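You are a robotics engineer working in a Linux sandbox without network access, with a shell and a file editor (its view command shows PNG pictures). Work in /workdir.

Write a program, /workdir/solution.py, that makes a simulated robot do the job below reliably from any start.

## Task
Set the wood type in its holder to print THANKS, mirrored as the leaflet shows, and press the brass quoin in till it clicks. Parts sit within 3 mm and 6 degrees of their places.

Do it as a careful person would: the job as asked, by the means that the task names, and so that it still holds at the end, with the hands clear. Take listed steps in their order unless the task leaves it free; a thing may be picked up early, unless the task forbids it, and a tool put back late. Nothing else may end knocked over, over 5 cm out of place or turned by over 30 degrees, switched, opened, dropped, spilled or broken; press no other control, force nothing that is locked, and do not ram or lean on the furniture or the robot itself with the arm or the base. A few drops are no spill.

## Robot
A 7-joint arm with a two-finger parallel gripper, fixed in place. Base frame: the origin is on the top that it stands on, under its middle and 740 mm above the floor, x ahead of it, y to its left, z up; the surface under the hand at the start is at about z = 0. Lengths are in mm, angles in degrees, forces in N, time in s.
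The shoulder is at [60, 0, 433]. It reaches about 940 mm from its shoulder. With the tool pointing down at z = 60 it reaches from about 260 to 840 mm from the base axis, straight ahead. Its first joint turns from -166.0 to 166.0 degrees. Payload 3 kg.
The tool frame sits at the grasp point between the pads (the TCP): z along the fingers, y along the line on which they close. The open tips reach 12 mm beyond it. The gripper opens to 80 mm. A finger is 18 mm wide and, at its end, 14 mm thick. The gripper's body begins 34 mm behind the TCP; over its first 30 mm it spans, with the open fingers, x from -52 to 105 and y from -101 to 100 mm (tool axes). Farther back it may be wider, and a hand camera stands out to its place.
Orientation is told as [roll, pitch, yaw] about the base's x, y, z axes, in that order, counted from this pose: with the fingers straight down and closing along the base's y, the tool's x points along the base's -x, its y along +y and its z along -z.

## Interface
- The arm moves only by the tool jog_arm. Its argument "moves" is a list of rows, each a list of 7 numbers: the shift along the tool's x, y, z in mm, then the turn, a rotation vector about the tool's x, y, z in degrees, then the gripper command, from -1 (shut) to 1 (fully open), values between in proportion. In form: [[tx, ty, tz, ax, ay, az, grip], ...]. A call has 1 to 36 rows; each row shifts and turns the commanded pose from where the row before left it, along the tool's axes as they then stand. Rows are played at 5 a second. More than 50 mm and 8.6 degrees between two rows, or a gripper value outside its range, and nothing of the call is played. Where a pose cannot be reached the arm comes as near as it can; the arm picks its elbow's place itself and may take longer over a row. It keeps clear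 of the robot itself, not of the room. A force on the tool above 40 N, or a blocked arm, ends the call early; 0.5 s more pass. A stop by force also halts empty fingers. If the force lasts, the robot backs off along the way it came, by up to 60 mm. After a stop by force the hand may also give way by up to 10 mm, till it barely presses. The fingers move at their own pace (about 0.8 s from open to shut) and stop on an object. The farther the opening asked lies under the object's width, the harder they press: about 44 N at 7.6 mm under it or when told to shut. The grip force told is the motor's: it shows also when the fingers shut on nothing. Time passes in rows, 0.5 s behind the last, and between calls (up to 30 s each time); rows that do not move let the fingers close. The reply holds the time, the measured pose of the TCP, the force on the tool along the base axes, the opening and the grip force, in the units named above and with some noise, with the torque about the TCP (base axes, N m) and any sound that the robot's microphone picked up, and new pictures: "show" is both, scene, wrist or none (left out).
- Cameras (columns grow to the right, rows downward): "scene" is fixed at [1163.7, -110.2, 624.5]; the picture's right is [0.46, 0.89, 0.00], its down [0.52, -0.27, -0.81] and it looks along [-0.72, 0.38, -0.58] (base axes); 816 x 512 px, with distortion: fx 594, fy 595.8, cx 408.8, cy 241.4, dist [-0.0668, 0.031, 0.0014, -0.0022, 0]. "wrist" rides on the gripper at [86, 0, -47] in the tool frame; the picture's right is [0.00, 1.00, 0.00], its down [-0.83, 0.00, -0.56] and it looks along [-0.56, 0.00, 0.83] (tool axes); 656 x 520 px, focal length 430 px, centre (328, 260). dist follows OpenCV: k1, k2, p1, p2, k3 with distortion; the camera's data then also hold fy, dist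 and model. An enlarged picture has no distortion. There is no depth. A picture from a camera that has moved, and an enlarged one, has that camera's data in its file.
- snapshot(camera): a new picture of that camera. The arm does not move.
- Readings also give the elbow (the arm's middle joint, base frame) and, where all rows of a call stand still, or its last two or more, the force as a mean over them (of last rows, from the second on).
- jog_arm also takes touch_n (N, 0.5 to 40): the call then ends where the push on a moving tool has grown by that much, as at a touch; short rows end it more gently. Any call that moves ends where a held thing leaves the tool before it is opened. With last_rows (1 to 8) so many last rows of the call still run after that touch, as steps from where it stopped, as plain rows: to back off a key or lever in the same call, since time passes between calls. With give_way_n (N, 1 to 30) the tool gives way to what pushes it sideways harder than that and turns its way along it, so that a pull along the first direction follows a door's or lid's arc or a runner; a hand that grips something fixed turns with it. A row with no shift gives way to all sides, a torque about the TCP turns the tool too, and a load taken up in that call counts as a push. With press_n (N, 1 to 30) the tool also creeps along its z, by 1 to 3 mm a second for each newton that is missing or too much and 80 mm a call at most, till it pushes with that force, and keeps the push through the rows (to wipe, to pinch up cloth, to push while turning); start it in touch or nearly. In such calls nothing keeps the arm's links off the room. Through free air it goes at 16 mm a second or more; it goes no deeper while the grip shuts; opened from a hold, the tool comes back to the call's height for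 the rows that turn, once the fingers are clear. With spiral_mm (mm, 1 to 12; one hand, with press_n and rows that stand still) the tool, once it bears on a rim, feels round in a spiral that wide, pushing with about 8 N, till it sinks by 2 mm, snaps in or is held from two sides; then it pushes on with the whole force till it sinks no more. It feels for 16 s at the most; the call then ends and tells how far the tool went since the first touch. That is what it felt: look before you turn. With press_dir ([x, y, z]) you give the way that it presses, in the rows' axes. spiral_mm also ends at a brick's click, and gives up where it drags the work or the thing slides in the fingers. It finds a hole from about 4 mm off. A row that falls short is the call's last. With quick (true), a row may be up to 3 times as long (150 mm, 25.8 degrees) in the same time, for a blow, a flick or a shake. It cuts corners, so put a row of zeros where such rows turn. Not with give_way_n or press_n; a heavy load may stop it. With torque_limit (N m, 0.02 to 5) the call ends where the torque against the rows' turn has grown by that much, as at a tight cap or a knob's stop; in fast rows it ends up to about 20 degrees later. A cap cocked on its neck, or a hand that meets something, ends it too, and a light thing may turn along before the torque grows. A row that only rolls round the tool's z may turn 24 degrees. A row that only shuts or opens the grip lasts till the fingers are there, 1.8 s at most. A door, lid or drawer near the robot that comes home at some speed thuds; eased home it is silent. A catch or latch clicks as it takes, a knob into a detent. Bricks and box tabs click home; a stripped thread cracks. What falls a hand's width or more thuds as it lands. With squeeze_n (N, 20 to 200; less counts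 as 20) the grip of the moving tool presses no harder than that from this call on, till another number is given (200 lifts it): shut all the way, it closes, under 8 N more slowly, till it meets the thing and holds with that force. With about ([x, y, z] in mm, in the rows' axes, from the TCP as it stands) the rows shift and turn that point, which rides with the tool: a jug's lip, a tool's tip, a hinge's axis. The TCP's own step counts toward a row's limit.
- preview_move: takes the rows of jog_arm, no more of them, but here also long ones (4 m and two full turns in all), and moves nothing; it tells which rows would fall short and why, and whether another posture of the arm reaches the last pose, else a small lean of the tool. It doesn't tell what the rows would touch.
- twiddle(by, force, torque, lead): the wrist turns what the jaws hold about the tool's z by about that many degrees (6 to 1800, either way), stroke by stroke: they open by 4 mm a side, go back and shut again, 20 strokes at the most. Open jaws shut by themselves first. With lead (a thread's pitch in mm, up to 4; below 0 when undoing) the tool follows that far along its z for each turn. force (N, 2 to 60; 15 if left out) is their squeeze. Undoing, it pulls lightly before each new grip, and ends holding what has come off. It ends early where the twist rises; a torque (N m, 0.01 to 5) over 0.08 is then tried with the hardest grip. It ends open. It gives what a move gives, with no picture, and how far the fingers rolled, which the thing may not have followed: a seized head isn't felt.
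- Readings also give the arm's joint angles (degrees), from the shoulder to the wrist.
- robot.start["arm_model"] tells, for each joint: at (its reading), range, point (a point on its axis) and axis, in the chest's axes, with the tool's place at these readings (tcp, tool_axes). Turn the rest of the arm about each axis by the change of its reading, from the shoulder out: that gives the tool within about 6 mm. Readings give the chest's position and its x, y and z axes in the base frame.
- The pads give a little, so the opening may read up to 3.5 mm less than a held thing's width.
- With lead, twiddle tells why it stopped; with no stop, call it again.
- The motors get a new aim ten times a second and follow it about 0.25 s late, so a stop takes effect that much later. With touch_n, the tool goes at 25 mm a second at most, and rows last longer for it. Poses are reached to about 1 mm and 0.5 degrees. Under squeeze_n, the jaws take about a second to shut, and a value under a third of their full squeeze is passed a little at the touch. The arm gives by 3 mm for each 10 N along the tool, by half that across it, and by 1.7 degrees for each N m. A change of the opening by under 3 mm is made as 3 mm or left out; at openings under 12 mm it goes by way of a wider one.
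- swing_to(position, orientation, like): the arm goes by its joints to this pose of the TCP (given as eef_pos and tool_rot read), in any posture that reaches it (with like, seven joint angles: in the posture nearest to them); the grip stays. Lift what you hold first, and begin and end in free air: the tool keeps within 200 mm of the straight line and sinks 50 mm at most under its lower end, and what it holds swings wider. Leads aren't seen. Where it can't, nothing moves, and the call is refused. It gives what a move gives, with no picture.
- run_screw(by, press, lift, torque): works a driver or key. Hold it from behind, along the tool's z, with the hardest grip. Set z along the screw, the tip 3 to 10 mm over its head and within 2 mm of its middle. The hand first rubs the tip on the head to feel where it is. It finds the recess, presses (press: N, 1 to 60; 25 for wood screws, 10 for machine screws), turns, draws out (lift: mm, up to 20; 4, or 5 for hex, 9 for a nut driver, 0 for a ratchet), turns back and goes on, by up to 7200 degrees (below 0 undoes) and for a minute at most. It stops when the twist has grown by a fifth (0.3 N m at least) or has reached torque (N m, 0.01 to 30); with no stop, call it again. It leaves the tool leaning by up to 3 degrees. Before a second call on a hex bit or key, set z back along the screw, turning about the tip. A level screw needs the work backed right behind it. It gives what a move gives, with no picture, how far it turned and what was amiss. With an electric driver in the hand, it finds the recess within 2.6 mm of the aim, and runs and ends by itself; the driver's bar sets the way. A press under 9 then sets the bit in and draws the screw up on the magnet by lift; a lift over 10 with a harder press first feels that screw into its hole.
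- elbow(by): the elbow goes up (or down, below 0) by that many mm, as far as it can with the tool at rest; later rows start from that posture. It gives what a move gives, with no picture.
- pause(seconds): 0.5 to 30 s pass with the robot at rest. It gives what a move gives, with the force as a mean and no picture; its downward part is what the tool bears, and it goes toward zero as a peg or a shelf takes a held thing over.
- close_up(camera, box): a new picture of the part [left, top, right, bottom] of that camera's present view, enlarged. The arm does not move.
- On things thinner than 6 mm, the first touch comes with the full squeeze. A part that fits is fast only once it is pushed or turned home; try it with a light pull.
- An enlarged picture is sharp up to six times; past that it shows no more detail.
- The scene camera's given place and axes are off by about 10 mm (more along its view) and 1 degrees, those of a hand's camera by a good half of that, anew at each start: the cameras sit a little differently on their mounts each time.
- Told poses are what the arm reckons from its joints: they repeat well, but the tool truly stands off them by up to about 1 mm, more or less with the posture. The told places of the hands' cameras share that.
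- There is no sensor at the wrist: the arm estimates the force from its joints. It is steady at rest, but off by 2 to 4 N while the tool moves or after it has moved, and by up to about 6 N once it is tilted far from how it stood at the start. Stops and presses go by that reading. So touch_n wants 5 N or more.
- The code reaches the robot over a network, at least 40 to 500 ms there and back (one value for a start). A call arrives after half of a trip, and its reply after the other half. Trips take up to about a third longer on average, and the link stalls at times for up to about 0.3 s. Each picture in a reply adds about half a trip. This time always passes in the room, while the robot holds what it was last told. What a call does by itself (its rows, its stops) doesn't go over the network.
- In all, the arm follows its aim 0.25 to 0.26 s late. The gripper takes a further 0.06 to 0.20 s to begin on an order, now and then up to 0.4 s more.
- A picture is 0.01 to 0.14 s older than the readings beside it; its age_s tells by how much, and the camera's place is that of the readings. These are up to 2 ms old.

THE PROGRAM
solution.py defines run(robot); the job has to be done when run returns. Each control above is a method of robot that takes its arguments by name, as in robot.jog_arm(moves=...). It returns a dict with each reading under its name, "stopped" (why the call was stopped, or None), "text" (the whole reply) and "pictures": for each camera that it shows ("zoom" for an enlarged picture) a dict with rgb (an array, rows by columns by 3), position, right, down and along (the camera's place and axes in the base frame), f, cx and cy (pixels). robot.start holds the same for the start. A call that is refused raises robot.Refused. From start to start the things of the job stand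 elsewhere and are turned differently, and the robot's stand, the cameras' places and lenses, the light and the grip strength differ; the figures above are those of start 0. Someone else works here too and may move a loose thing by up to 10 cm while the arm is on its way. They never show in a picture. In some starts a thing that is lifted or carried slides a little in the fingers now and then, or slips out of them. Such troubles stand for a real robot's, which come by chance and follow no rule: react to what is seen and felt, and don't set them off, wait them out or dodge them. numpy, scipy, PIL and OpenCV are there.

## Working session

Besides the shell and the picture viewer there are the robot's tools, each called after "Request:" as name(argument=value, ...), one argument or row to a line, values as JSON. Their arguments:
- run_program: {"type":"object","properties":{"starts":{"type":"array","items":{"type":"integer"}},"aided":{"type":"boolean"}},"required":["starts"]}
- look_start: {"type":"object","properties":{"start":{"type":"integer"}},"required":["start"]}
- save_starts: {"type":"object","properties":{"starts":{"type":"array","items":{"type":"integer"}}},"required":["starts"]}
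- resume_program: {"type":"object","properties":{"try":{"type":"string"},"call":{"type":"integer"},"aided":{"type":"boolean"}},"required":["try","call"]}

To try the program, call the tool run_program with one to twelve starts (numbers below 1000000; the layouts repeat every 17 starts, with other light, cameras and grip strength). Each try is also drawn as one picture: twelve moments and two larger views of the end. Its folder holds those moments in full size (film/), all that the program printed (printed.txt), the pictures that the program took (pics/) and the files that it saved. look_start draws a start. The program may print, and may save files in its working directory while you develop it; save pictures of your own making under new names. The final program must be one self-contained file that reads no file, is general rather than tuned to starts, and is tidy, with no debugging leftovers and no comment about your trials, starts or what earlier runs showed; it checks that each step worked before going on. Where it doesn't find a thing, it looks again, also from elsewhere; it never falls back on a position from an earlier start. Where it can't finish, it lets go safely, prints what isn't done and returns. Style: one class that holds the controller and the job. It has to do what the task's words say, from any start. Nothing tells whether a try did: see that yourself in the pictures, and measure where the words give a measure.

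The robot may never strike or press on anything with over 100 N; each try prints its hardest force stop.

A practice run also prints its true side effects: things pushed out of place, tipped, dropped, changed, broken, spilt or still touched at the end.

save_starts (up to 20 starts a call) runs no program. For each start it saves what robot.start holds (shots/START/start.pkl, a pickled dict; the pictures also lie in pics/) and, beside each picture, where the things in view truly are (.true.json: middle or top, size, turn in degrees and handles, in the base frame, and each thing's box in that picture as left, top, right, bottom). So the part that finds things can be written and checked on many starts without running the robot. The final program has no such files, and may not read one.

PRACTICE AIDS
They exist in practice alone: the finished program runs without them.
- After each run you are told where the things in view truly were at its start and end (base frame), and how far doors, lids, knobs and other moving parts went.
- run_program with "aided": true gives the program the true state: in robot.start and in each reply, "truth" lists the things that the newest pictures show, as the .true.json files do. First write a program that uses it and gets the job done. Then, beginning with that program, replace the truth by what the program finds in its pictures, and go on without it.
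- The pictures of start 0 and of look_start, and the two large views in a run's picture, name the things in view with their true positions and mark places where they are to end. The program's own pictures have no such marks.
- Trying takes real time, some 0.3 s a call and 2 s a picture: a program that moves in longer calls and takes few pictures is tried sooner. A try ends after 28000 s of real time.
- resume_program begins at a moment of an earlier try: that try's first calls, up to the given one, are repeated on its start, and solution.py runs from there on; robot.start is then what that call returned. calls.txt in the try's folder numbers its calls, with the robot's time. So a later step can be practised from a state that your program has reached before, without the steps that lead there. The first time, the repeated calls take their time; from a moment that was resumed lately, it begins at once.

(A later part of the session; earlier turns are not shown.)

```bash
cd /workdir; cat src/g_job.py
```

```text
# ---------------------------------------------------------------- the controller and the job
class TypeSetter:
    """A step that does not work out raises RuntimeError; run then looks again and goes on."""

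    def __init__(self, robot):
        self.robot = robot
        self.reply = self.hand = None
        self.clicked = self.surveyed = False
        self.read(robot.start)
        self.shoulder = np.add(robot.start["chest position"], robot.start["arm_model"]["point"][0])
        self.opening = 80.0
        self.mount = np.eye(4)
        self.patterns = {"letter": letter_pattern(), QUOIN: quoin_pattern(), "tray": tray_pattern(),
                         "holder": holder_pattern(), "leaflet": leaflet_pattern(),
                         "wood": lump_pattern((0, 0.2, 0)), "brass": lump_pattern((0, 0, 0.4))}
        self.holder = self.leaflet = None
        self.trays = []
        self.loose = {}     # the poses of the parts that lie about
        self.row = {}       # the places of the parts that are set
        self.held = None    # the part in the fingers: name, span, pose in the hand, tries left
        self.current = None     # the part that is being seen to
        self.trail = {}     # where each part was last known to be
        self.bare = []      # spots on the table where a part can be put down
        self.shunned = collections.Counter()    # added cost of the sides where a grasp has failed

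    # ------------------------------------------------------------ what is within reach
    def stance(self, pose):
        """x, y, z, yaw, pitch and roll, with the yaw unwound to lie within the wrist's range."""
        roll, pitch, yaw = Rotation.from_matrix(pose[:3, :3]).as_euler("xyz", degrees=True)
        x, y = (pose[:3, 3] - self.shoulder)[:2]
        middle = np.degrees(np.arctan2(y, x)) + np.mean(WRIST_TURN)
        return np.r_[pose[:3, 3], middle + wrap(yaw - middle), pitch, roll]

    def in_reach(self, hand, slack):
        x, y, z = (self.shoulder - apply(hand, (0, 0, FLANGE))) @ hand[:3, :3]
        stretch = np.hypot(np.hypot(x, y) - WRIST_OFFSET, z)
        middle = np.mean(WRIST_TURN)
        turn = middle + wrap(-np.degrees(np.arctan2(-y, -x)) - middle)
        return (STRETCH[0] - slack < stretch < STRETCH[1] + slack
                and WRIST_TURN[0] - slack < turn < WRIST_TURN[1] + slack)

    def tall_things(self):
        """The robot's stand and the leaflet as (pose, box, margin to keep)."""
        things = [(np.eye(4), PLATE, 3), (np.eye(4), FOOT, 8)]
        if self.leaflet is not None:
            things.append((self.leaflet @ frame(roll=LEAFLET_LEAN), LEAFLET_BOX, 12))
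        return things

    def obstacles(self, skip=None, slack=0.0):
        things = self.tall_things()
        if self.holder is not None:
            things.append((self.holder, HOLDER_BOX, 0.5))
            things += [(self.place(name), part_box(name), 1.0) for name in self.row if name != skip]
        things += [(pose, part_box(name), 2.5) for name, pose in self.loose.items() if name != skip]
        things += [(tray, box, 0.0) for tray in self.trays for box in RIM_BOXES]
        return [solid(pose, box, max(margin - slack, 0)) for pose, box, margin in things]

    def fits(self, hands, opening, skip=None, slack=0.0, ground=TRAY_RIM + 3):
        """Whether the hand can be at all these poses; slack eases the margins a little."""
        if not all(self.in_reach(hand, slack) for hand in hands):
            return False
        body = [solid(np.eye(4), box, 3.0) for box in HAND_BOXES]
        fingers = [solid(np.eye(4), box) for box in finger_boxes(opening)]
        hands = np.array(hands)
        solids = np.array(body + fingers)[None] @ hands[:, None, :3, :3].swapaxes(2, 3)
        solids[:, :, 0] += hands[:, None, :3, 3]
        heights = solids[:, :len(body), :, 2]
        return ((heights[..., 0] - abs(heights[..., 1:]).sum(axis=2)).min() > ground - slack
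                and not collide(solids.reshape(-1, 4, 3), self.obstacles(skip, slack)))

    def routes(self, start, goal):
        """Clear paths between two poses in free air, shortest and lowest first."""
        a, b = self.stance(start), self.stance(goal)
        low = max(a[2], b[2])
        detours = [np.r_[centre[:2] + apply(frame(yaw=yaw), (out, 0, 0))[:2], z]
                   for centre in (a, (a + b) / 2, b) for z in {low, max(low, 170), max(low, 400)}
                   for out, yaw in [(0, 0), *itertools.product((70, 160), range(0, 360, 45))]]
        detours.sort(key=lambda via: norm(via - a[:3]) + norm(via - b[:3]) + via[2])
        for stops in [[a, b]] + [[a, np.r_[via, a[3:]], np.r_[via, b[3:]], b] for via in detours]:
            if self.fits([frame(*stop) for stop in stops[1:]], self.opening, slack=4):
                path = blend(stops, 30 if self.held else 45)
                if self.fits(path[1:], self.opening, slack=4):
                    yield path

    def rows(self, path):
        tools = [pose @ TO_TOOL for pose in path]
        return [[*map(float, between(a, b)), float(self.opening / 40 - 1)]
                for a, b in zip(tools, tools[1:])]

    def previewed(self, *legs):
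        """Whether the robot itself finds that it can follow these paths one after the other."""
        most = 32 // sum(len(leg) > 1 for leg in legs)
        path = [leg[i] for leg in legs
                for i in np.unique(np.linspace(0, len(leg) - 1, most).round().astype(int))]
        try:
            reply = self.listen(self.robot.preview_move(moves=self.rows(path)))
        except self.robot.Refused:
            return False
        if "would fall short" in reply: dbg("  preview:", reply["text"][:170]) #DBG
        return "would fall short" not in reply

    def reachable(self, *poses):
        """Whether the arm can come down from above on each of these poses in turn."""
        legs, start = [], self.hand
        for pose in poses:
            legs += [next(self.routes(start, lifted(pose, HOVER)), None), [pose]]
            start = lifted(pose, HOVER)
        return all(legs) and self.previewed(*legs)

    # ------------------------------------------------------------ moving
    def listen(self, reply):
        for sound in re.findall("snap|click|pop", str(reply.get("heard"))):
            self.clicked = sound != "pop"
        return reply

    def read(self, reply):
        roll, pitch, yaw = reply["tool_rot"]
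        self.reply, self.hand = self.listen(reply), frame(*reply["eef_pos"], yaw, pitch, roll)
        trace(self, reply) #DBG

    def play(self, path, **options):
        """Follow a path; tells whether a touch that was asked for has ended it."""
        rows = self.rows([*path, path[-1]])
        for first in range(0, len(rows), 36):
            self.read(self.robot.jog_arm(moves=rows[first:first + 36], **options))
            self.check_hold()
            if self.reply["stopped"]:
                if "touch_n" not in options:
                    raise RuntimeError(f"the arm was stopped ({self.reply['stopped']})")
                return True
        return False

    def move(self, goal, step=20.0, **options):
        """Go straight to a pose nearby."""
        a, b = self.stance(self.hand), self.stance(goal)
        b[3] = a[3] + wrap(b[3] - a[3])
        return self.play(blend([a, b], step), **options)

    def travel(self, goal):
        """Go round the things to a pose in free air."""
        path = next(filter(self.previewed, itertools.islice(self.routes(self.hand, goal), 6)), None)
        if path is None:
            raise RuntimeError("there is no clear way for the arm")
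        self.play(path)
        if norm(between(self.hand, goal)[:3]) > 2.0:
            self.move(goal)

    def set_fingers(self, opening):
        self.opening = opening
        self.play([self.hand] * 4)

    def check_hold(self):
        if self.held and self.reply["grip_width"] < self.held.span - 5:
            name, self.held = self.held.name, None
            self.trail[name] = self.hand[:3, 3] * (1, 1, 0)
            if name == QUOIN and norm((self.place(name) - self.hand)[:2, 3]) < 15:
                self.row[name] = PLACES[name]   # pressing it will tell whether it has fallen in
            raise RuntimeError(f"the {name} is not in the fingers any more")

    # ------------------------------------------------------------ seeing
    def look(self):
        """A view from the hand camera at rest, with the fingers and the stand masked out."""
        self.read(self.robot.pause(seconds=0.5))
        self.check_hold()
        picture = self.listen(self.robot.snapshot(camera="wrist"))["pictures"]["wrist"]
        view = make_view(picture, self.mount)
        self.hand = view.told @ inv(CAMERA)
        keep(self, view) #DBG
        boxes = [(self.hand, box) for box in finger_boxes(self.reply["grip_width"])]
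        margin = 60 if np.array_equal(self.mount, np.eye(4)) else 6
        return covered(view, boxes + [(np.eye(4), PLATE)], margin)

    def look_at(self, point, distance, pitch=25, turn=0):
        """View a point from a clear pose; turn is the hand's yaw from its present one."""
        x, y = (point - self.shoulder)[:2]
        outward = np.degrees(np.arctan2(y, x))
        wanted = heading(self.hand) + turn
        options = sorted(
            itertools.product((1, 1.3, 0.75, 1.8), {pitch, 34, 20, 5, -8, -20},
                              (wanted, *(outward + np.arange(-90, 200, 30)))),
            key=lambda o: 80 * abs(o[0] - 1) + abs(o[1] - pitch) + abs(wrap(o[2] - wanted)) / 4)
        tries = 0
        for scale, lean, yaw in options:
            camera = frame(*point, yaw, lean) @ CAMERA
            camera[:3, 3] = point - scale * distance * camera[:3, 2]
            hand = camera @ inv(CAMERA)
            sight = solid(camera, [(-15, -15, 0), (15, 15, scale * distance - 60)])
            if (hand[2, 3] > 75 and self.fits([hand], self.opening)
                    and not collide([sight], [solid(*thing) for thing in self.tall_things()])):
                path = next(self.routes(self.hand, hand), None)
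                if path and self.previewed(path):
                    self.play(path)
                    return self.look()
                tries += 1
                if tries > 12:
                    break
        raise RuntimeError("there is no clear place to look from")

    def outward(self, point):
        """The turn of the hand after which it faces away from the robot above a point."""
        x, y = (point - self.shoulder)[:2]
        return np.degrees(np.arctan2(y, x)) - heading(self.hand)

    def without_known(self, view):
        return covered(view, [(pose, box) for pose, box, _ in self.tall_things()])

    def spot_leaflet(self, view, centre, radius):
        hits = search(view, self.patterns["leaflet"], centre, radius, 0.0, 0.65)
        if hits:
            self.leaflet = hits[0].pose
            dbg("leaflet", hits[0].score, self.leaflet @ frame(0, 95)) #DBG

    def spot_holder(self, view, centre, radius):
        hits = search(self.without_known(view), self.patterns["holder"], centre, radius, 0.0, 0.55)
        if hits:
            self.holder = hits[0].pose
            dbg("  holder", hits[0].score, self.holder) #DBG
        return bool(hits)

    def spot_trays(self, view, centre, radius):
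        for hit in search(self.without_known(view), self.patterns["tray"], centre, radius,
                          TRAY_FLOOR, 0.65):
            dbg("  tray", hit.score, hit.pose) #DBG
            self.trays = [tray for tray in self.trays if norm((tray - hit.pose)[:2, 3]) > 150]
            self.trays.append(lifted(hit.pose, -TRAY_FLOOR))

    def spot_parts(self, view, centre, radius):
        """Note the loose parts that the view shows face up within radius of centre."""
        view = covered(self.without_known(view),
                       [(self.place(name), part_box(name)) for name in self.row], 0)
        hits = (search(view, self.patterns["letter"], centre, radius, TRAY_FLOOR, 0.55)
                + search(covered(view, [(self.holder, BRASS_END)]), self.patterns[QUOIN],
                         centre, radius, TRAY_FLOOR, 0.55))
        found = {}
        for hit in hits:
            if hit.name not in self.row and hit.score + 1 > found.get(hit.name, (0,))[0]:
                fit = fit_part([view], hit.name, hit.pose, 5, 4)
                dbg("  part", hit.name, hit.score, fit.support, fit.pose, tilt(fit.pose)) #DBG
                if hit.score + fit.support > found.get(hit.name, (1.25,))[0]:
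                    found[hit.name] = hit.score + fit.support, fit.pose
        self.loose.update({name: pose for name, (_, pose) in found.items()})

    def survey(self):
        """Find the things from above, and calibrate the hand camera on the holder."""
        self.move(frame(*self.hand[:2, 3], 400, heading(self.hand)), 45)
        self.holder = None
        view = make_view(self.robot.snapshot(camera="scene")["pictures"]["scene"])
        centre = (500, 0)
        for azimuth in (30, -30, 0, 70, -70, None):
            self.spot_leaflet(view, centre, 750)
            self.spot_holder(view, centre, 650)
            if azimuth is None or self.holder is not None and self.leaflet is not None:
                break
            centre = self.shoulder * (1, 1, 0) + apply(frame(yaw=azimuth), (520, 0, 0))
            view = self.look_at(centre, 600, 20, self.outward(centre))
        if self.holder is None:
            raise RuntimeError("the holder is nowhere to be seen")
        centre = self.holder[:3, 3]
        view = self.look_at(centre, 560, 25, self.outward(centre))
        if not self.spot_holder(view, centre, 150):
            raise RuntimeError("the holder is not where it was")
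        self.calibrate(view)
        view = self.look_at(centre, 560, 25, self.outward(centre))
        if self.leaflet is not None:
            self.spot_leaflet(view, self.leaflet[:3, 3], 120)
        self.bare = bare_spots(self.without_known(view), centre, 210, ROOM)
        self.spot_parts(view, centre, 450)
        self.surveyed = True
        points = [pose[:3, 3] for pose in self.loose.values()]
        while points:
            middle = np.mean([point for point in points if norm(point - points[0]) < 170], axis=0)
            view = self.look_at(middle, 330, 30)
            self.spot_parts(view, middle, 190)
            self.spot_trays(view, middle, 80)
            points = [point for point in points[1:] if norm(point - middle) > 130]

    def calibrate(self, view):
        """Find how the camera sits on the hand, from views of the holder from several sides."""
        shape, fits = holder_shape({}), []
        centre = apply(self.holder, (0, 0, FLOOR))
        for stop in (None, (230, 34, 0), (260, 10, -80), (240, 0, 0), (260, 10, 90)):
            if stop:
                view = self.look_at(centre, *stop[:2], self.outward(centre) + stop[2])
            fits.append(fit_edges([view], shape, self.holder, (14, 14, 12, 0, 0, 2),
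                                  (8, 8, 8, 1, 1, 2)))
< truncated lines 286-409 >
... a part, held in this way, in its place."""
        poses = [self.place(name) @ frame(yaw=yaw) @ inv(in_hand)
                 for yaw in ((0, 180) if name in TWO_WAY else (0,))]
        return [put for put in poses
                if self.fits([put, lifted(put, HOVER + 10)], LENGTH + 10, name, slack)
                and self.fits([put], LENGTH, name, slack)]

    def can_take(self, name, base, grasp, slack=0.0):
        pick = base @ grasp.pose
        return self.fits([pick, lifted(pick, HOVER)], grasp.opening, name, slack)

    def picks(self, name, slack):
        """Grasps for a loose part, best first, with the hand's poses for taking and setting it.

        The second pose is missing where the part has to be put down and taken afresh.
        """
        part = self.loose[name]
        base, size = resting(name, part)
        options = []
        for grasp in make_grasps(size):
            if len(options) > 60 and grasp.cost > min(option[0] for option in options) + 30:
                break
            if self.shunned[grasp.side] < 60 and self.can_take(name, base, grasp, slack):
                pick, cost = base @ grasp.pose, grasp.cost + self.shunned[grasp.side]
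                if grasp.square and tilt(part) < 6:
                    options += [(cost + abs(self.stance(put) - self.stance(pick))[3] / 100, grasp,
                                 [pick, put]) for put in self.puts(name, inv(grasp.pose))]
                rolling = 4 * landings(name, inv(pick) @ part)[0].cost if tilt(part) > 45 else 0
                options.append((cost + 60 + rolling, grasp, [pick]))
        return [option[1:] for option in sorted(options, key=lambda option: option[0])]

    def plan(self, name):
        """The best grasp for a loose part that the arm can reach, or None."""
        for slack in (0, 3):
            for grasp, poses in self.picks(name, slack)[:40]:
                if self.reachable(*poses):
                    dbg("plan", name, slack, grasp.cost, len(poses), self.stance(grasp.pose)[:5], "pick", self.stance(poses[0])[:4], "put", self.stance(poses[-1])[:4]) #DBG
                    return grasp
        return None

    def drags(self, name, part):
        """First and last poses of the shut hand for drawing a part into the open, best first."""
        base, size = resting(name, part)
        obstacles, options = self.obstacles(slack=3), []
        for way, angle in itertools.product((30, 50), range(0, 360, 30)):
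            shift = frame(*apply(frame(yaw=angle), (way, 0, 0)))
            track = [solid(pose @ part, part_box(name), -2)
                     for pose in np.linspace(np.eye(4), shift, 6)[1:]]
            if not collide(track, obstacles):
                room = sum(self.can_take(name, shift @ base, grasp)
                           for grasp in make_grasps(size)[:80])
                if room:
                    options.append((room, shift))
        tops = [base @ frame(0, 0, size[2] + 12, yaw, pitch)
                for pitch in (0, 20, -15) for yaw in range(0, 360, 30)]
        for _, shift in sorted(options, key=lambda option: -option[0])[:4]:
            for top in tops:
                if self.fits([top, lifted(top, HOVER), shift @ top], 0.0):
                    yield top, shift @ top

    def stopovers(self):
        """Bare spots and poses for letting go of the held part, easiest to go on from first."""
        name, obstacles = self.held.name, self.obstacles()
        onward = list(itertools.islice(
            (grasp for grasp in make_grasps(resting(name, np.eye(4))[1])
             if grasp.square and self.puts(name, inv(grasp.pose))), 12))
        spots = [spot for spot in self.bare
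                 if not collide([solid(frame(*spot), [(-40, -40, 0), (40, 40, 20)])], obstacles)]
        options = []
        for landing, spot, yaw in itertools.product(landings(name, self.held.pose)[:3:2], spots,
                                                    range(0, 360, 30)):
            put = frame(*spot, yaw) @ landing.pose
            if self.fits([put, lifted(put, HOVER)], self.held.span + 16, ground=2):
                base = frame(*spot, heading(resting(name, put @ self.held.pose)[0]))
                then = next((g.cost for g in onward if self.can_take(name, base, g)), 200)
                way = abs(self.stance(put) - self.stance(self.hand))
                options.append((landing.cost + then + norm(way[:2]) / 20 + way[3] / 20,
                                spot, put, landing.fall))
        return [option[1:] for option in sorted(options, key=lambda option: option[0])]

    # ------------------------------------------------------------ the job
    def drag(self, name):
        """Draw a part that the fingers cannot get round into the open, by pressing on its top."""
        part = self.loose.pop(name)
        self.trail[name] = part[:3, 3] * (1, 1, 0)
        self.shunned.clear()
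        self.opening = 0.0
        for top, end in itertools.islice(self.drags(name, part), 40):
            if self.reachable(top, end):
                dbg("drag", name, self.stance(top), self.stance(end)) #DBG
                self.travel(lifted(top, HOVER))
                self.move(lifted(top, 15))
                if self.move(lifted(top, -8), 3, touch_n=6):
                    self.move(end @ inv(top) @ self.hand, 4, press_n=9)
                return self.move(lifted(self.hand, HOVER))
        raise RuntimeError(f"the fingers cannot get at the {name}")

    def take(self, name, grasp):
        """Pick up a loose part, after a last look at it from just above."""
        self.opening = grasp.opening
        self.travel(lifted(resting(name, self.loose[name])[0] @ grasp.pose, HOVER))
        guess = self.loose.pop(name)
        self.trail[name] = guess[:3, 3] * (1, 1, 0)
        self.shunned[grasp.side] += 15
        view = self.look()
        fit = fit_part([view], name, guess, 7, 8)
        dbg("  hover fit", fit.support, fit.count, between(guess, fit.pose), fit.pose, tilt(fit.pose)) #DBG
        show(view, part_shape(name), fit.pose) #DBG
        base = resting(name, fit.pose)[0]
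        if fit.support < 0.5 or upward(fit.pose) != upward(guess):
            raise RuntimeError(f"the {name} is not where it was")
        if not self.can_take(name, base, grasp, 4.0):
            self.loose[name] = fit.pose
            raise RuntimeError(f"there is no room for the fingers at the {name}")
        pick = base @ grasp.pose
        self.move(lifted(pick, 20))
        if self.move(pick, 6, touch_n=8) and self.hand[2, 3] > pick[2, 3] + 2.5:
            self.shunned.update({grasp.side: 60, (grasp.side + 180) % 360: 60})
            self.bare = [spot for spot in self.bare if norm(spot[:2] - pick[:2, 3]) > 45]
            raise RuntimeError(f"the fingers met something beside the {name}")
        dbg("  at pick", between(pick, self.hand)) #DBG
        self.set_fingers(grasp.span - 9)
        flat = tilt(fit.pose) < 6
        square = grasp.square and flat and self.reply["grip_width"] < grasp.span + 1.5
        self.held = SimpleNamespace(name=name, span=grasp.span, tries=2 if square else 0,
                                    pose=inv(grasp.pose) if flat else inv(self.hand) @ fit.pose)
        self.check_hold()
        self.shunned.clear()
        self.move(lifted(self.hand, HOVER))

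    def let_go(self):
        held, self.held = self.held, None
        self.trail[held.name] = (self.hand @ held.pose)[:3, 3] * (1, 1, 0)
        self.set_fingers(min(max(held.span, self.reply["grip_width"]) + 10, 80.0))
        self.move(lifted(self.hand, 20), 10)
        self.move(lifted(self.hand, HOVER - 10))

    def set_down(self):
        """Put the held part on the table, to take it afresh."""
        for spot, put, fall in self.stopovers()[:40]:
            if self.reachable(put):
                dbg("set down", self.held.name, self.stance(put), fall) #DBG
                self.travel(lifted(put, HOVER))
                self.move(lifted(put, 18))
                touched = self.move(lifted(put, -2 if fall else -10), 3, touch_n=6)
                if self.hand[2, 3] < put[2, 3] + 13 and (touched or fall):
                    return self.let_go()
                self.bare = [other for other in self.bare if other is not spot]
                raise RuntimeError("the table is not bare where it seemed to be")
        raise RuntimeError(f"there is no spot to put the {self.held.name} down")

    def insert(self, put):
        """Line the held part up with the channel, lower it in and slide it up to the row."""
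        name = self.held.name
        yaw = heading(inv(self.holder) @ put @ self.held.pose)
        turned = frame(yaw=180 * (abs(yaw) > 90))
        gap = 3.5 + max([0, *(PLACES[other] - at for other, at in self.row.items())])
        if name == QUOIN or any(PLACES[other] < PLACES[name] for other in self.row):
            gap = 0.0

        def aim(gap, height):
            return self.place(name) @ frame(-gap, 0, height) @ turned @ inv(self.held.pose)

        def offset():
            return between(self.place(name), self.hand @ self.held.pose @ turned)

        self.travel(aim(gap, HOVER + 5))
        view = self.fit_held(self.look())
        if not self.fit_holder(view, (0, 2, 0, 0, 0, 0.6), (0.7, 2, 0.5, 0.1, 0.1, 0.7)):
            raise RuntimeError("the holder is not where it was")
        # A part that has slid up is let go a little above the floor, with the tips on the rails.
        rest = next((z for z in (0, 2, 4) if self.fits([aim(0, z)], LENGTH + 10, name, 4)), None)
        if rest is None:
            self.held.tries = 0
            raise RuntimeError(f"the {name} has slid too far in the fingers")
        self.move(aim(gap, 28))
        for _ in range(4):
            self.move(aim(max(gap, 1.0), 13), 5, touch_n=8)
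            dbg("  off", offset()) #DBG
            if (abs(offset()[[1, 5]]) < (0.5, 0.4)).all():
                break
        for force, depth in ((7, 5.5 if name == QUOIN else 3.0 + rest), (14, 6.5)):
            self.move(aim(gap, -3), 3, touch_n=force)
            dbg("  depth", rest, offset()) #DBG
            if offset()[2] < min(depth, 6.5):
                break
        else:
            raise RuntimeError(f"the {name} has not gone into the channel")
        for _ in range(2):
            if gap and offset()[0] < -0.8:
                self.move(aim(-3, offset()[2] + 0.5), 1, touch_n=6)
                dbg("  slid", offset()) #DBG
        self.row[name] = PLACES[name]
        self.let_go()

    def deliver(self):
        """Set the held part in its place, or put it down if that cannot be done as it is held."""
        puts = self.puts(self.held.name, self.held.pose, 2.0) if self.held.tries > 0 else []
        self.held.tries -= 1
        for put in sorted(puts, key=lambda put: abs(self.stance(put) - self.stance(self.hand))[3]):
            if self.reachable(put):
                return self.insert(put)
        self.set_down()

    def press_quoin(self):
        """Press on the quoin with shut fingers, clear of the last letter, until it clicks."""
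        tops = [frame(-3.5, 0, QUOIN_LAYERS[-1][0] + 12, yaw) for yaw in (0, 180)]
        tops.sort(key=lambda top: abs(wrap(heading(inv(self.hand) @ self.holder @ top))))
        self.opening = 0.0
        top = next((top for top in tops if self.fits([self.place(QUOIN) @ top], 0, QUOIN)
                    and self.reachable(self.place(QUOIN) @ top)), None)
        if top is None:
            raise RuntimeError("the fingers cannot get at the quoin")
        self.travel(lifted(self.place(QUOIN) @ top, HOVER))
        if not self.fit_holder(self.look(), (2, 2, 0, 0, 0, 0.6), (2, 2, 0.5, 0.1, 0.1, 0.7)):
            raise RuntimeError("the holder is not where it was")
        top = self.place(QUOIN) @ top
        self.move(lifted(top, 25))
        if not self.move(lifted(top, -5), 3, touch_n=6) or self.hand[2, 3] > top[2, 3] + 7:
            del self.row[QUOIN]
            raise RuntimeError("the quoin is not in its place")
        dbg("  top", between(top, self.hand)) #DBG
        for force in (20, 26, 32):
            self.move(lifted(self.hand, -14), 1, touch_n=force)
            dbg("  pressed", force, between(top, self.hand)) #DBG
            if self.clicked:
                break
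        self.move(lifted(self.hand, HOVER), 10)
        if not self.clicked:
            del self.row[QUOIN]
            raise RuntimeError("the quoin has not clicked")

    def undone(self):
        return [name for name in PLACES if name not in self.row]

    def step(self):
        """Check the holder and do the next thing; tells whether all is done."""
        if not self.surveyed:
            self.survey()
        if self.held:
            self.deliver()
        self.inspect()
        if self.clicked:
            if self.undone():
                raise RuntimeError("the line is locked, but not every letter can be made out")
            return True
        if not self.undone():
            self.press_quoin()
            return False
        # A part that has fallen comes first, as it may lie on others.
        self.current = self.current if self.current in self.undone() else self.undone()[0]
        if self.current not in self.loose:
            self.find_part(self.current)
        grasp = self.plan(self.current)
        if grasp:
            self.take(self.current, grasp)
            self.deliver()
        else:
            self.drag(self.current)
        return False

    def back_off(self):
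        """Get the hand up and away from the things."""
        with contextlib.suppress(RuntimeError, self.robot.Refused):
            if self.hand[2, 3] < 75:
                self.move(frame(z=85 - self.hand[2, 3]) @ self.hand)

    def give_up(self):
        """Put down what is held, get the hand clear and tell what is not done."""
        if self.held:
            with contextlib.suppress(RuntimeError, self.robot.Refused):
                self.set_down()
        if self.held:
            with contextlib.suppress(RuntimeError, self.robot.Refused):
                self.move(lifted(self.hand, 15 - self.hand[2, 3]), 5, touch_n=6)
                self.let_go()
        self.back_off()
        missing = [f"the {name} is not set" for name in self.undone()]
        print("Not done:", ", ".join(missing + ["the quoin has not clicked"] * (not self.clicked)))

    def run(self):
        most_set = idle_steps = 0
        while idle_steps < 14:
            try:
                if self.step():
                    print("THANKS is set and the quoin has clicked.")
                    return
            except (RuntimeError, self.robot.Refused) as trouble:
                print(f"Setback: {trouble}.")
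                dbg("SETBACK", trouble) #DBG
                self.back_off()
            idle_steps = 0 if len(self.row) > most_set else idle_steps + 1
            most_set = max(most_set, len(self.row))
        self.give_up()


def run(robot):
    TypeSetter(robot).run()
```

```bash
cd /workdir; cat src/_head.py src/a_geo.py src/b_const.py src/e_hand.py
```

```text
"""Sets the wood type for THANKS in its holder and presses the brass quoin home.

The hand camera finds the things by their colour patterns and measures them by fitting edge
models; its mount is calibrated on the holder first. Each part is taken by its ends, lined up
with the channel by eye, set down by touch and checked in a picture.

Poses are 4 x 4 matrices in the base frame, in mm and degrees. The "hand" frame is the tool
frame turned so that z points from the fingertips to the wrist and x away from the camera.
"""
import collections
import contextlib
import functools
import itertools
import re
from types import SimpleNamespace

import cv2
import numpy as np
from numpy.linalg import inv, norm
from scipy.optimize import least_squares
from scipy.spatial.transform import Rotation
# ---------------------------------------------------------------- geometry
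def frame(x=0.0, y=0.0, z=0.0, yaw=0.0, pitch=0.0, roll=0.0):
    """A pose as a 4 x 4 matrix."""
    pose = np.eye(4)
    pose[:3, :3] = Rotation.from_euler("xyz", [roll, pitch, yaw], degrees=True).as_matrix()
    pose[:3, 3] = x, y, z
    return pose


def nudge(step):
    """The pose of a shift (three numbers) and a rotation vector (three more)."""
    pose = frame(*step[:3])
    pose[:3, :3] = Rotation.from_rotvec(step[3:], degrees=True).as_matrix()
    return pose


def between(a, b):
    """Shift and rotation vector from pose a to pose b, in the axes of a."""
    rel = inv(a) @ b
    return np.r_[rel[:3, 3], Rotation.from_matrix(rel[:3, :3]).as_rotvec(degrees=True)]


def apply(pose, points):
    return np.asarray(points, float) @ pose[:3, :3].T + pose[:3, 3]


def heading(pose):
    return np.degrees(np.arctan2(pose[1, 0], pose[0, 0]))


def tilt(pose):
    return np.degrees(np.arccos(np.clip(pose[2, 2], -1, 1)))


def wrap(angle):
    return (angle + 180.0) % 360.0 - 180.0


def corners(box):
    return np.array(list(itertools.product(*zip(*box))), float)


def rectangle(x0, x1, y0, y1):
    return [(x0, y0), (x1, y0), (x1, y1), (x0, y1)]


def lifted(pose, height):
    return frame(z=height) @ pose


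def solid(pose, box, margin=0.0):
    """A box as four rows: its centre and its three half edges."""
    low, high = np.array(box, float)
    halves = ((high - low) / 2 + margin)[:, None] * pose[:3, :3].T
    return np.vstack([apply(pose, (low + high) / 2), halves])


def collide(ones, others):
    """Whether any solid of one list cuts any of the other, by separating axes."""
    a, b = np.broadcast_arrays(np.array(ones)[:, None], np.array(others)[None])
    near = (abs(a[..., 0, :] - b[..., 0, :])
            < (abs(a[..., 1:, :]) + abs(b[..., 1:, :])).sum(axis=2)).all(axis=2)
    a, b = a[near], b[near]
    edges = np.concatenate([a[:, 1:], b[:, 1:]], axis=1)
    crossed = np.cross(a[:, 1:, None], b[:, None, 1:]).reshape(-1, 9, 3)
    axes = np.concatenate([edges, crossed], axis=1).transpose(0, 2, 1)
    apart = abs((a[:, :1] - b[:, :1]) @ axes)[:, 0] > abs(edges @ axes).sum(axis=1) + 1e-6
    return not apart.any(axis=1).all()
# ---------------------------------------------------------------- the things (mm)
WORD, QUOIN = "THANKS", "quoin"
LENGTH, SHOULDER, TYPE_HIGH, BEVEL, QUOIN_HIGH = 42.0, 20.0, 23.0, 0.6, 21.0
WIDTH = {"T": 25, "H": 27, "A": 30, "N": 28, "K": 26.4, "S": 24.4, "E": 23, "Y": 29.2, QUOIN: 16}
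CHANNEL_X, CHANNEL_Y, FLOOR, RAIL_TOP = 89.2, 21.25, 12.0, 21.0
HOLDER_BOX = [(-105.5, -42, 0), (105.5, 42, RAIL_TOP)]
BRASS_END = [(-103, -23, FLOOR), (-72, 23, RAIL_TOP)]
TRAY_FLOOR, TRAY_RIM = 6.0, 15.5
RIM_BOXES = [[(-90, -100, 0), (-82, 100, TRAY_RIM)], [(82, -100, 0), (90, 100, TRAY_RIM)],
             [(-90, -100, 0), (90, -92, TRAY_RIM)], [(-90, 92, 0), (90, 100, TRAY_RIM)]]
# The quoin's layers: height, half width, half length.
QUOIN_LAYERS = [(0.0, 5.0, 20.0), (6.0, 8.0, 21.0), (15.0, 8.0, 21.0), (20.9, 7.25, 20.2)]
LEAFLET_LEAN, LEAFLET_BOX = 62.5, [(-210, 0, -60), (210, 297, 0)]
# Each part's place along the channel, from the iron end on.
PLACES = {name: CHANNEL_X - sum(WIDTH[other] + 0.2 for other in WORD[:i]) - WIDTH[name] / 2 - 0.2
          for i, name in enumerate([*WORD, QUOIN])}


def twice(half):
    """A polygon that is the same after half a turn."""
    return half + [(-x, -y) for x, y in half]


# The mirrored letter faces seen from above, heads towards +y; a second outline is a hole.
GLYPHS = {
    "T": [[(-11, 19), (-11, 12.8), (-3.1, 12.8), (-3.1, -19), (3.1, -19), (3.1, 12.8),
           (11, 12.8), (11, 19)]],
    "H": [twice([(-12, 19), (-12, -19), (-5.8, -19), (-5.8, -3.1), (5.8, -3.1), (5.8, -19)])],
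    "A": [[(3.6, 19), (-3.6, 19), (-13.5, -19), (-7.1, -19), (-5.1, -11.8), (5.1, -11.8),
           (7.1, -19), (13.5, -19)], [(0, 8.2), (3.4, -5.5), (-3.4, -5.5)]],
    "N": [twice([(-12.5, 19), (-12.5, -19), (-5.8, -19), (6.3, 5.3), (6.3, -19)])],
    "K": [[(-11.7, 19), (-1.9, 4.5), (-11.7, -19), (-5, -19), (2.5, -1.6), (5.5, -5.7),
           (5.5, -19), (11.7, -19), (11.7, 19), (5.5, 19), (5.5, 5.2), (-4.1, 19)]],
    "S": [twice([(-0.4, 19), (-3.6, 18.4), (-6.2, 16.9), (-8.4, 14.8), (-9.8, 12.1), (-4.4, 9.3),
                 (-3.2, 11.3), (-1, 12.6), (1.6, 12.4), (3.9, 10.3), (4.4, 7.5), (3.7, 5.4),
                 (1.8, 3.6), (-3.2, 2.5), (-6.5, 0.9), (-8.8, -1.5), (-9.9, -3.8), (-10.6, -8.5),
                 (-10.1, -11.7), (-8.9, -14.2), (-6.6, -16.7), (-3.3, -18.5)])],
    "E": [[(-10, 19), (-10, 12.8), (3.8, 12.8), (3.8, 3.1), (-7, 3.1), (-7, -3.1), (3.8, -3.1),
           (3.8, -12.8), (-10, -12.8), (-10, -19), (10, -19), (10, 19)]],
    "Y": [[(-13.3, 19), (-3.1, -2.8), (-3.1, -19), (3.1, -19), (3.1, -2.8), (13.3, 19),
           (6.4, 19), (0, 5.3), (-6.4, 19)]],
}
TWO_WAY = ("H", "N", "S", QUOIN)
BODY = frame(z=SHOULDER / 2)    # the middle of a part, its letter left aside

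# ---------------------------------------------------------------- the robot (mm, degrees)
ARM_PLAY = np.array([0.4, 0.4, 0.4, 0.08, 0.08, 0.08])
MOUNT_PLAY = np.array([5.0, 5.0, 5.0, 0.7, 0.7, 0.7])
TO_TOOL = np.diag([-1.0, 1.0, -1.0, 1.0])
PLATE = [(-190, -130, 75), (140, 205, 100)]
FOOT = [(-190, -85, 100), (135, 85, 520)]
# The gripper's body, the box on its side, the camera and the wrist, in the hand frame.
HAND_BOXES = [[(-32, -101, 34), (32, 101, 125)], [(32, -21, 34), (52, 21, 85)],
              [(-112, -22, 36), (-65, 22, 85)], [(-60, -60, 100), (60, 60, 270)]]
FLANGE, WRIST_OFFSET = 207.0, 88.0
STRETCH, WRIST_TURN = (228.0, 714.0), (-112.0, 201.0)
TIP_HEIGHT, HOVER, ROOM = 10.5, 48.0, 68
CAMERA = TO_TOOL @ frame(86, 0, -47.7, 0, -34.2) @ frame(yaw=90)
# ---------------------------------------------------------------- the hand
def finger_boxes(opening):
    half = opening / 2
    return [np.sort([(-x, side * half, low), (x, side * (half + thick), high)], axis=0)
            for side in (-1, 1) for x, thick, low, high in ((9, 14, -12, 8), (10.5, 27, 8, 34))]


def resting(name, pose):
    """How a part lies: the level frame under its middle, and its size along that frame's axes."""
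    low, high = np.array(part_box(name))
    up = abs(pose[2, :3]).argmax()
    along = 0 if up == 1 else 1
    size = (high - low)[[3 - up - along, along, up]]
    yaw = np.degrees(np.arctan2(-pose[0, along], pose[1, along]))
    return frame(*apply(pose, (low + high) / 2) - (0, 0, size[2] / 2), yaw), tuple(size)


@functools.lru_cache
def make_grasps(size):
    """The ways to take a box of this size, plainest first, as poses of the hand in its frame.

    A square grasp holds the box flat by its ends, with the fingertips above the holder's rails.
    """
    grasps = []
    tips = max(size[2] - 12.5, min(TIP_HEIGHT, size[2] - 10))
    for side, pitch, twist, slide, play in itertools.product(
            (0, 180, 90, 270), (0, 8, -8, 15, -15, -20, 22, 30, 36, 42),
            (0, 10, -10, 20, -20, 28, -28), (0, -0.22, 0.22), (16, 8)):
        other, span = size[:2] if side % 180 == 0 else size[1::-1]
        lean, skew = np.radians([abs(pitch), abs(twist)])
        height = tips + 12 * np.cos(lean) + 9 * np.sin(lean)
        grasps.append(SimpleNamespace(
            pose=frame(yaw=side) @ frame(slide * other, 0, height, twist, pitch), side=side,
            span=span, opening=min(80.0, span + play + other * np.sin(skew)),
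            square=side % 180 == 0 and not twist,
            cost=max(pitch, -1.5 * pitch) + 2.5 * abs(twist) + 65 * abs(slide) + 2 * (16 - play)))
    return sorted(grasps, key=lambda grasp: grasp.cost)


def landings(name, in_hand):
    """Poses of the hand for letting go of a part over the origin, best first.

    A part that lies over is rolled a quarter turn towards upright; where the hand would then
    meet the ground first, the part falls the last bit.
    """
    part = apply(in_hand, corners(part_box(name)))
    body = np.concatenate([corners(box) for box in HAND_BOXES + finger_boxes(LENGTH)])
    options = []
    for pitch in range(-20, 77, 3):
        hand = frame(pitch=pitch)
        points = apply(hand, part)
        lowest = points[:, 2].min()
        fall = max(0.0, lowest + 8 - apply(hand, body)[:, 2].min())
        quarters, lean = divmod(tilt(hand @ in_hand), 90)
        options.append(SimpleNamespace(
            pose=frame(*-points.mean(axis=0)[:2], fall - lowest) @ hand, fall=fall,
            cost=100 * quarters + lean ** 2 / (2 * WIDTH[name]) + fall))
    return sorted(options, key=lambda option: option.cost)


def blend(stops, step):
    """Poses through the stops (x, y, z, yaw, pitch, roll), each within one row of the last."""
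    path = [frame(*stops[0])]
    for a, b in zip(stops, stops[1:]):
        count = int(np.ceil(max(norm((b - a)[:3]) / step, abs(b - a)[3:].sum() / 7.5, 1)))
        path += [frame(*(a + (b - a) * (i + 1) / count)) for i in range(count)]
    return path
```

```bash
cd /workdir; sed -n 280,412p src/g_job.py
```

```text
        centre = apply(self.holder, (0, 0, FLOOR))
        for stop in (None, (230, 34, 0), (260, 10, -80), (240, 0, 0), (260, 10, 90)):
            if stop:
                view = self.look_at(centre, *stop[:2], self.outward(centre) + stop[2])
            fits.append(fit_edges([view], shape, self.holder, (14, 14, 12, 0, 0, 2),
                                  (8, 8, 8, 1, 1, 2)))
            if fits[-1].support < 0.45:
                raise RuntimeError("the holder is not where it was")
            mount, holder, strain = solve_mount(fits)
            dbg("cal", fits[-1].support, strain, between(np.eye(4), mount), holder) #DBG
            if strain > 3.5:
                raise RuntimeError("the views of the holder do not agree")
            self.mount, self.holder = mount, holder

    def spot_tipped(self, name, view, centre, radius):
        """Look for a part that has fallen and may lie on any face."""
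        known = [(self.place(other), part_box(other)) for other in self.row]
        known += [(pose, part_box(other)) for other, pose in self.loose.items()]
        rest = covered(self.without_known(view if name == QUOIN else without_brass(view)), known, 1)
        lumps = search(rest, self.patterns["brass" if name == QUOIN else "wood"], centre, radius,
                       3.0, 0.4)
        rough = []
        for lump in lumps[:4]:
            point = apply(lump.pose, (0, 0, 14))
            on_holder = (abs(apply(inv(self.holder), point)) < np.add(HOLDER_BOX[1], 10)).all()
            fits = fit_lump(view, name, point, (17, 31, 45) if on_holder else (17,))
            dbg("  lump", lump.score, lump.name, point, fits[0].support) #DBG
            if lump.score + fits[0].support > 1.0:
                rough.append((lump.score + fits[0].support - 0.5 * on_holder, fits))
        for _, fits in sorted(rough, key=lambda lump: -lump[0])[:2]:
            middle = (fits[0].pose @ BODY)[:3, 3]
            views = [self.look_at(middle, 190, 5, turn) for turn in (0, 150)]
            self.spot_parts(views[0], middle, 60)
            if name == QUOIN:
                self.loose.pop(name, None)
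            fit = fit_tipped(views, name, [fit.pose for fit in fits])
            for view in views[1:]: show(view, part_shape(name, upward(fit.pose)), fit.pose) #DBG
            if fit.support > (0.68 if name == QUOIN else 0.5) and all(
                    norm(((fit.pose - other) @ BODY)[:3, 3]) > 12 for other in self.loose.values()):
                self.loose[name] = fit.pose
            if name in self.loose:
                return

    def find_part(self, name):
        """Look for a part: where it was last, then all round the holder."""
        around = [apply(self.holder @ frame(yaw=yaw), (230, 0, 0)) for yaw in range(0, 360, 60)]
        stops = [(self.trail[name], 280, 170)] if name in self.trail else []
        stops += [(self.holder[:3, 3], 560, 450)] + [(point, 380, 250) for point in around]
        for point, distance, radius in stops:
            with contextlib.suppress(RuntimeError):
                view = self.look_at(point, distance, 30)
                self.spot_parts(view, point, radius)
                self.spot_trays(view, point, 150)
                # The quoin looks much the same on any face.
                if name in self.trail and (name == QUOIN or name not in self.loose):
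                    self.loose.pop(name, None)
                    self.spot_tipped(name, view, point, radius)
            if name in self.loose:
                return
        raise RuntimeError(f"the {name} is nowhere to be seen")

    def fit_holder(self, view, span, sigma, letters=1.0):
        """Measure the holder near where it is thought to be; tells whether it is there."""
        shape = holder_shape(self.row, letters)
        fit = fit_edges([view], shape, self.holder, span, sigma)
        dbg("  holder fit", fit.support, fit.count, between(self.holder, fit.pose)) #DBG
        show(view, shape, fit.pose) #DBG
        if fit.support > 0.5:
            self.holder = frame(*fit.pose[:3, 3], heading(fit.pose))
        return fit.support > 0.5

    def fit_held(self, view):
        """Measure how the part sits in the fingers; gives the view without it."""
        name, guess = self.held.name, self.hand @ self.held.pose
        fit, slid = (fit_edges([view], part_shape(name), guess, span, (3, 0.7, 3, 0.01, 4, 0.01))
                     for span in (np.zeros(6), (8, 0, 9, 0, 14, 0)))
        dbg("  held fit", fit.support, slid.support, fit.count, between(guess, fit.pose), between(guess, slid.pose)) #DBG
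        if slid.support > fit.support + 0.12:
            fit = slid
        show(view, part_shape(name), fit.pose) #DBG
        if fit.support < 0.42:
            self.held.tries = 0
            raise RuntimeError(f"the {name} does not sit right in the fingers")
        change = between(guess, fit.pose)
        has_slid = norm(change[:3]) > 2.2 or abs(change[4]) > 4.0
        self.held.pose = self.held.pose @ nudge(change * (1 if has_slid else (0, 1, 0, 0, 0, 0)))
        return covered(view, [(fit.pose, part_box(name))], 6)

    def view_holder(self, turn):
        """A close view down on the holder, which is measured in it; it may have been moved."""
        for distance in (230, 400, 230, 560, 230):
            centre = apply(self.holder, (0, 0, FLOOR))
            view = self.look_at(centre, distance, 34, turn)
            if (self.spot_holder(view, centre, 0.5 * distance)
                    and self.fit_holder(view, (6, 6, 0, 0, 0, 3), (4, 4, 0.7, 0.1, 0.1, 2), 0.0)
                    and distance == 230 and norm(self.holder[:2, 3] - centre[:2]) < 20):
                return view
        raise RuntimeError("the holder cannot be made out")

    def inspect(self):
        """Note which letters stand in their places; one that seems amiss gets a second look.

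        A letter may stand a little short, since the next one will push it home.
        """
        self.opening = 80.0
        standing = {}
        for turn in (0, 90):
            view = self.view_holder(turn)
            for name in WORD:
                place, face = self.holder @ frame(PLACES[name], 0, FLOOR), make_shape([], {name: 0})
                fit = fit_edges([view], face, place @ frame(-2), (5, 0, 0, 0, 0, 0),
                                (4, 1, 4, 2, 2, 2))
                off = between(place, fit.pose)
                if fit.support > 0.4: dbg("  row", name, fit.support, off) #DBG
                if (fit.support > 0.7 and (-2.2 if name == WORD[-1] else -7) < off[0] < 2.5
                        and (abs(off[1:]) < (1.5, 4.5, 4, 4, 3)).all()):
                    show(view, face, fit.pose) #DBG
                    standing[name] = PLACES[name] + off[0]
                    self.trail[name] = place[:3, 3]
                    self.loose.pop(name, None)
            if set(self.row) <= {*standing, QUOIN}:
                break
        self.row = {**standing, **{name: at for name, at in self.row.items() if name == QUOIN}}

    # ------------------------------------------------------------ planning
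    def place(self, name):
        return self.holder @ frame(self.row.get(name, PLACES[name]), 0, FLOOR)

    def puts(self, name, in_hand, slack=0.0):
        """The poses of the hand that set a part, held in this way, in its place."""
        poses = [self.place(name) @ frame(yaw=yaw) @ inv(in_hand)
                 for yaw in ((0, 180) if name in TWO_WAY else (0,))]
        return [put for put in poses
```

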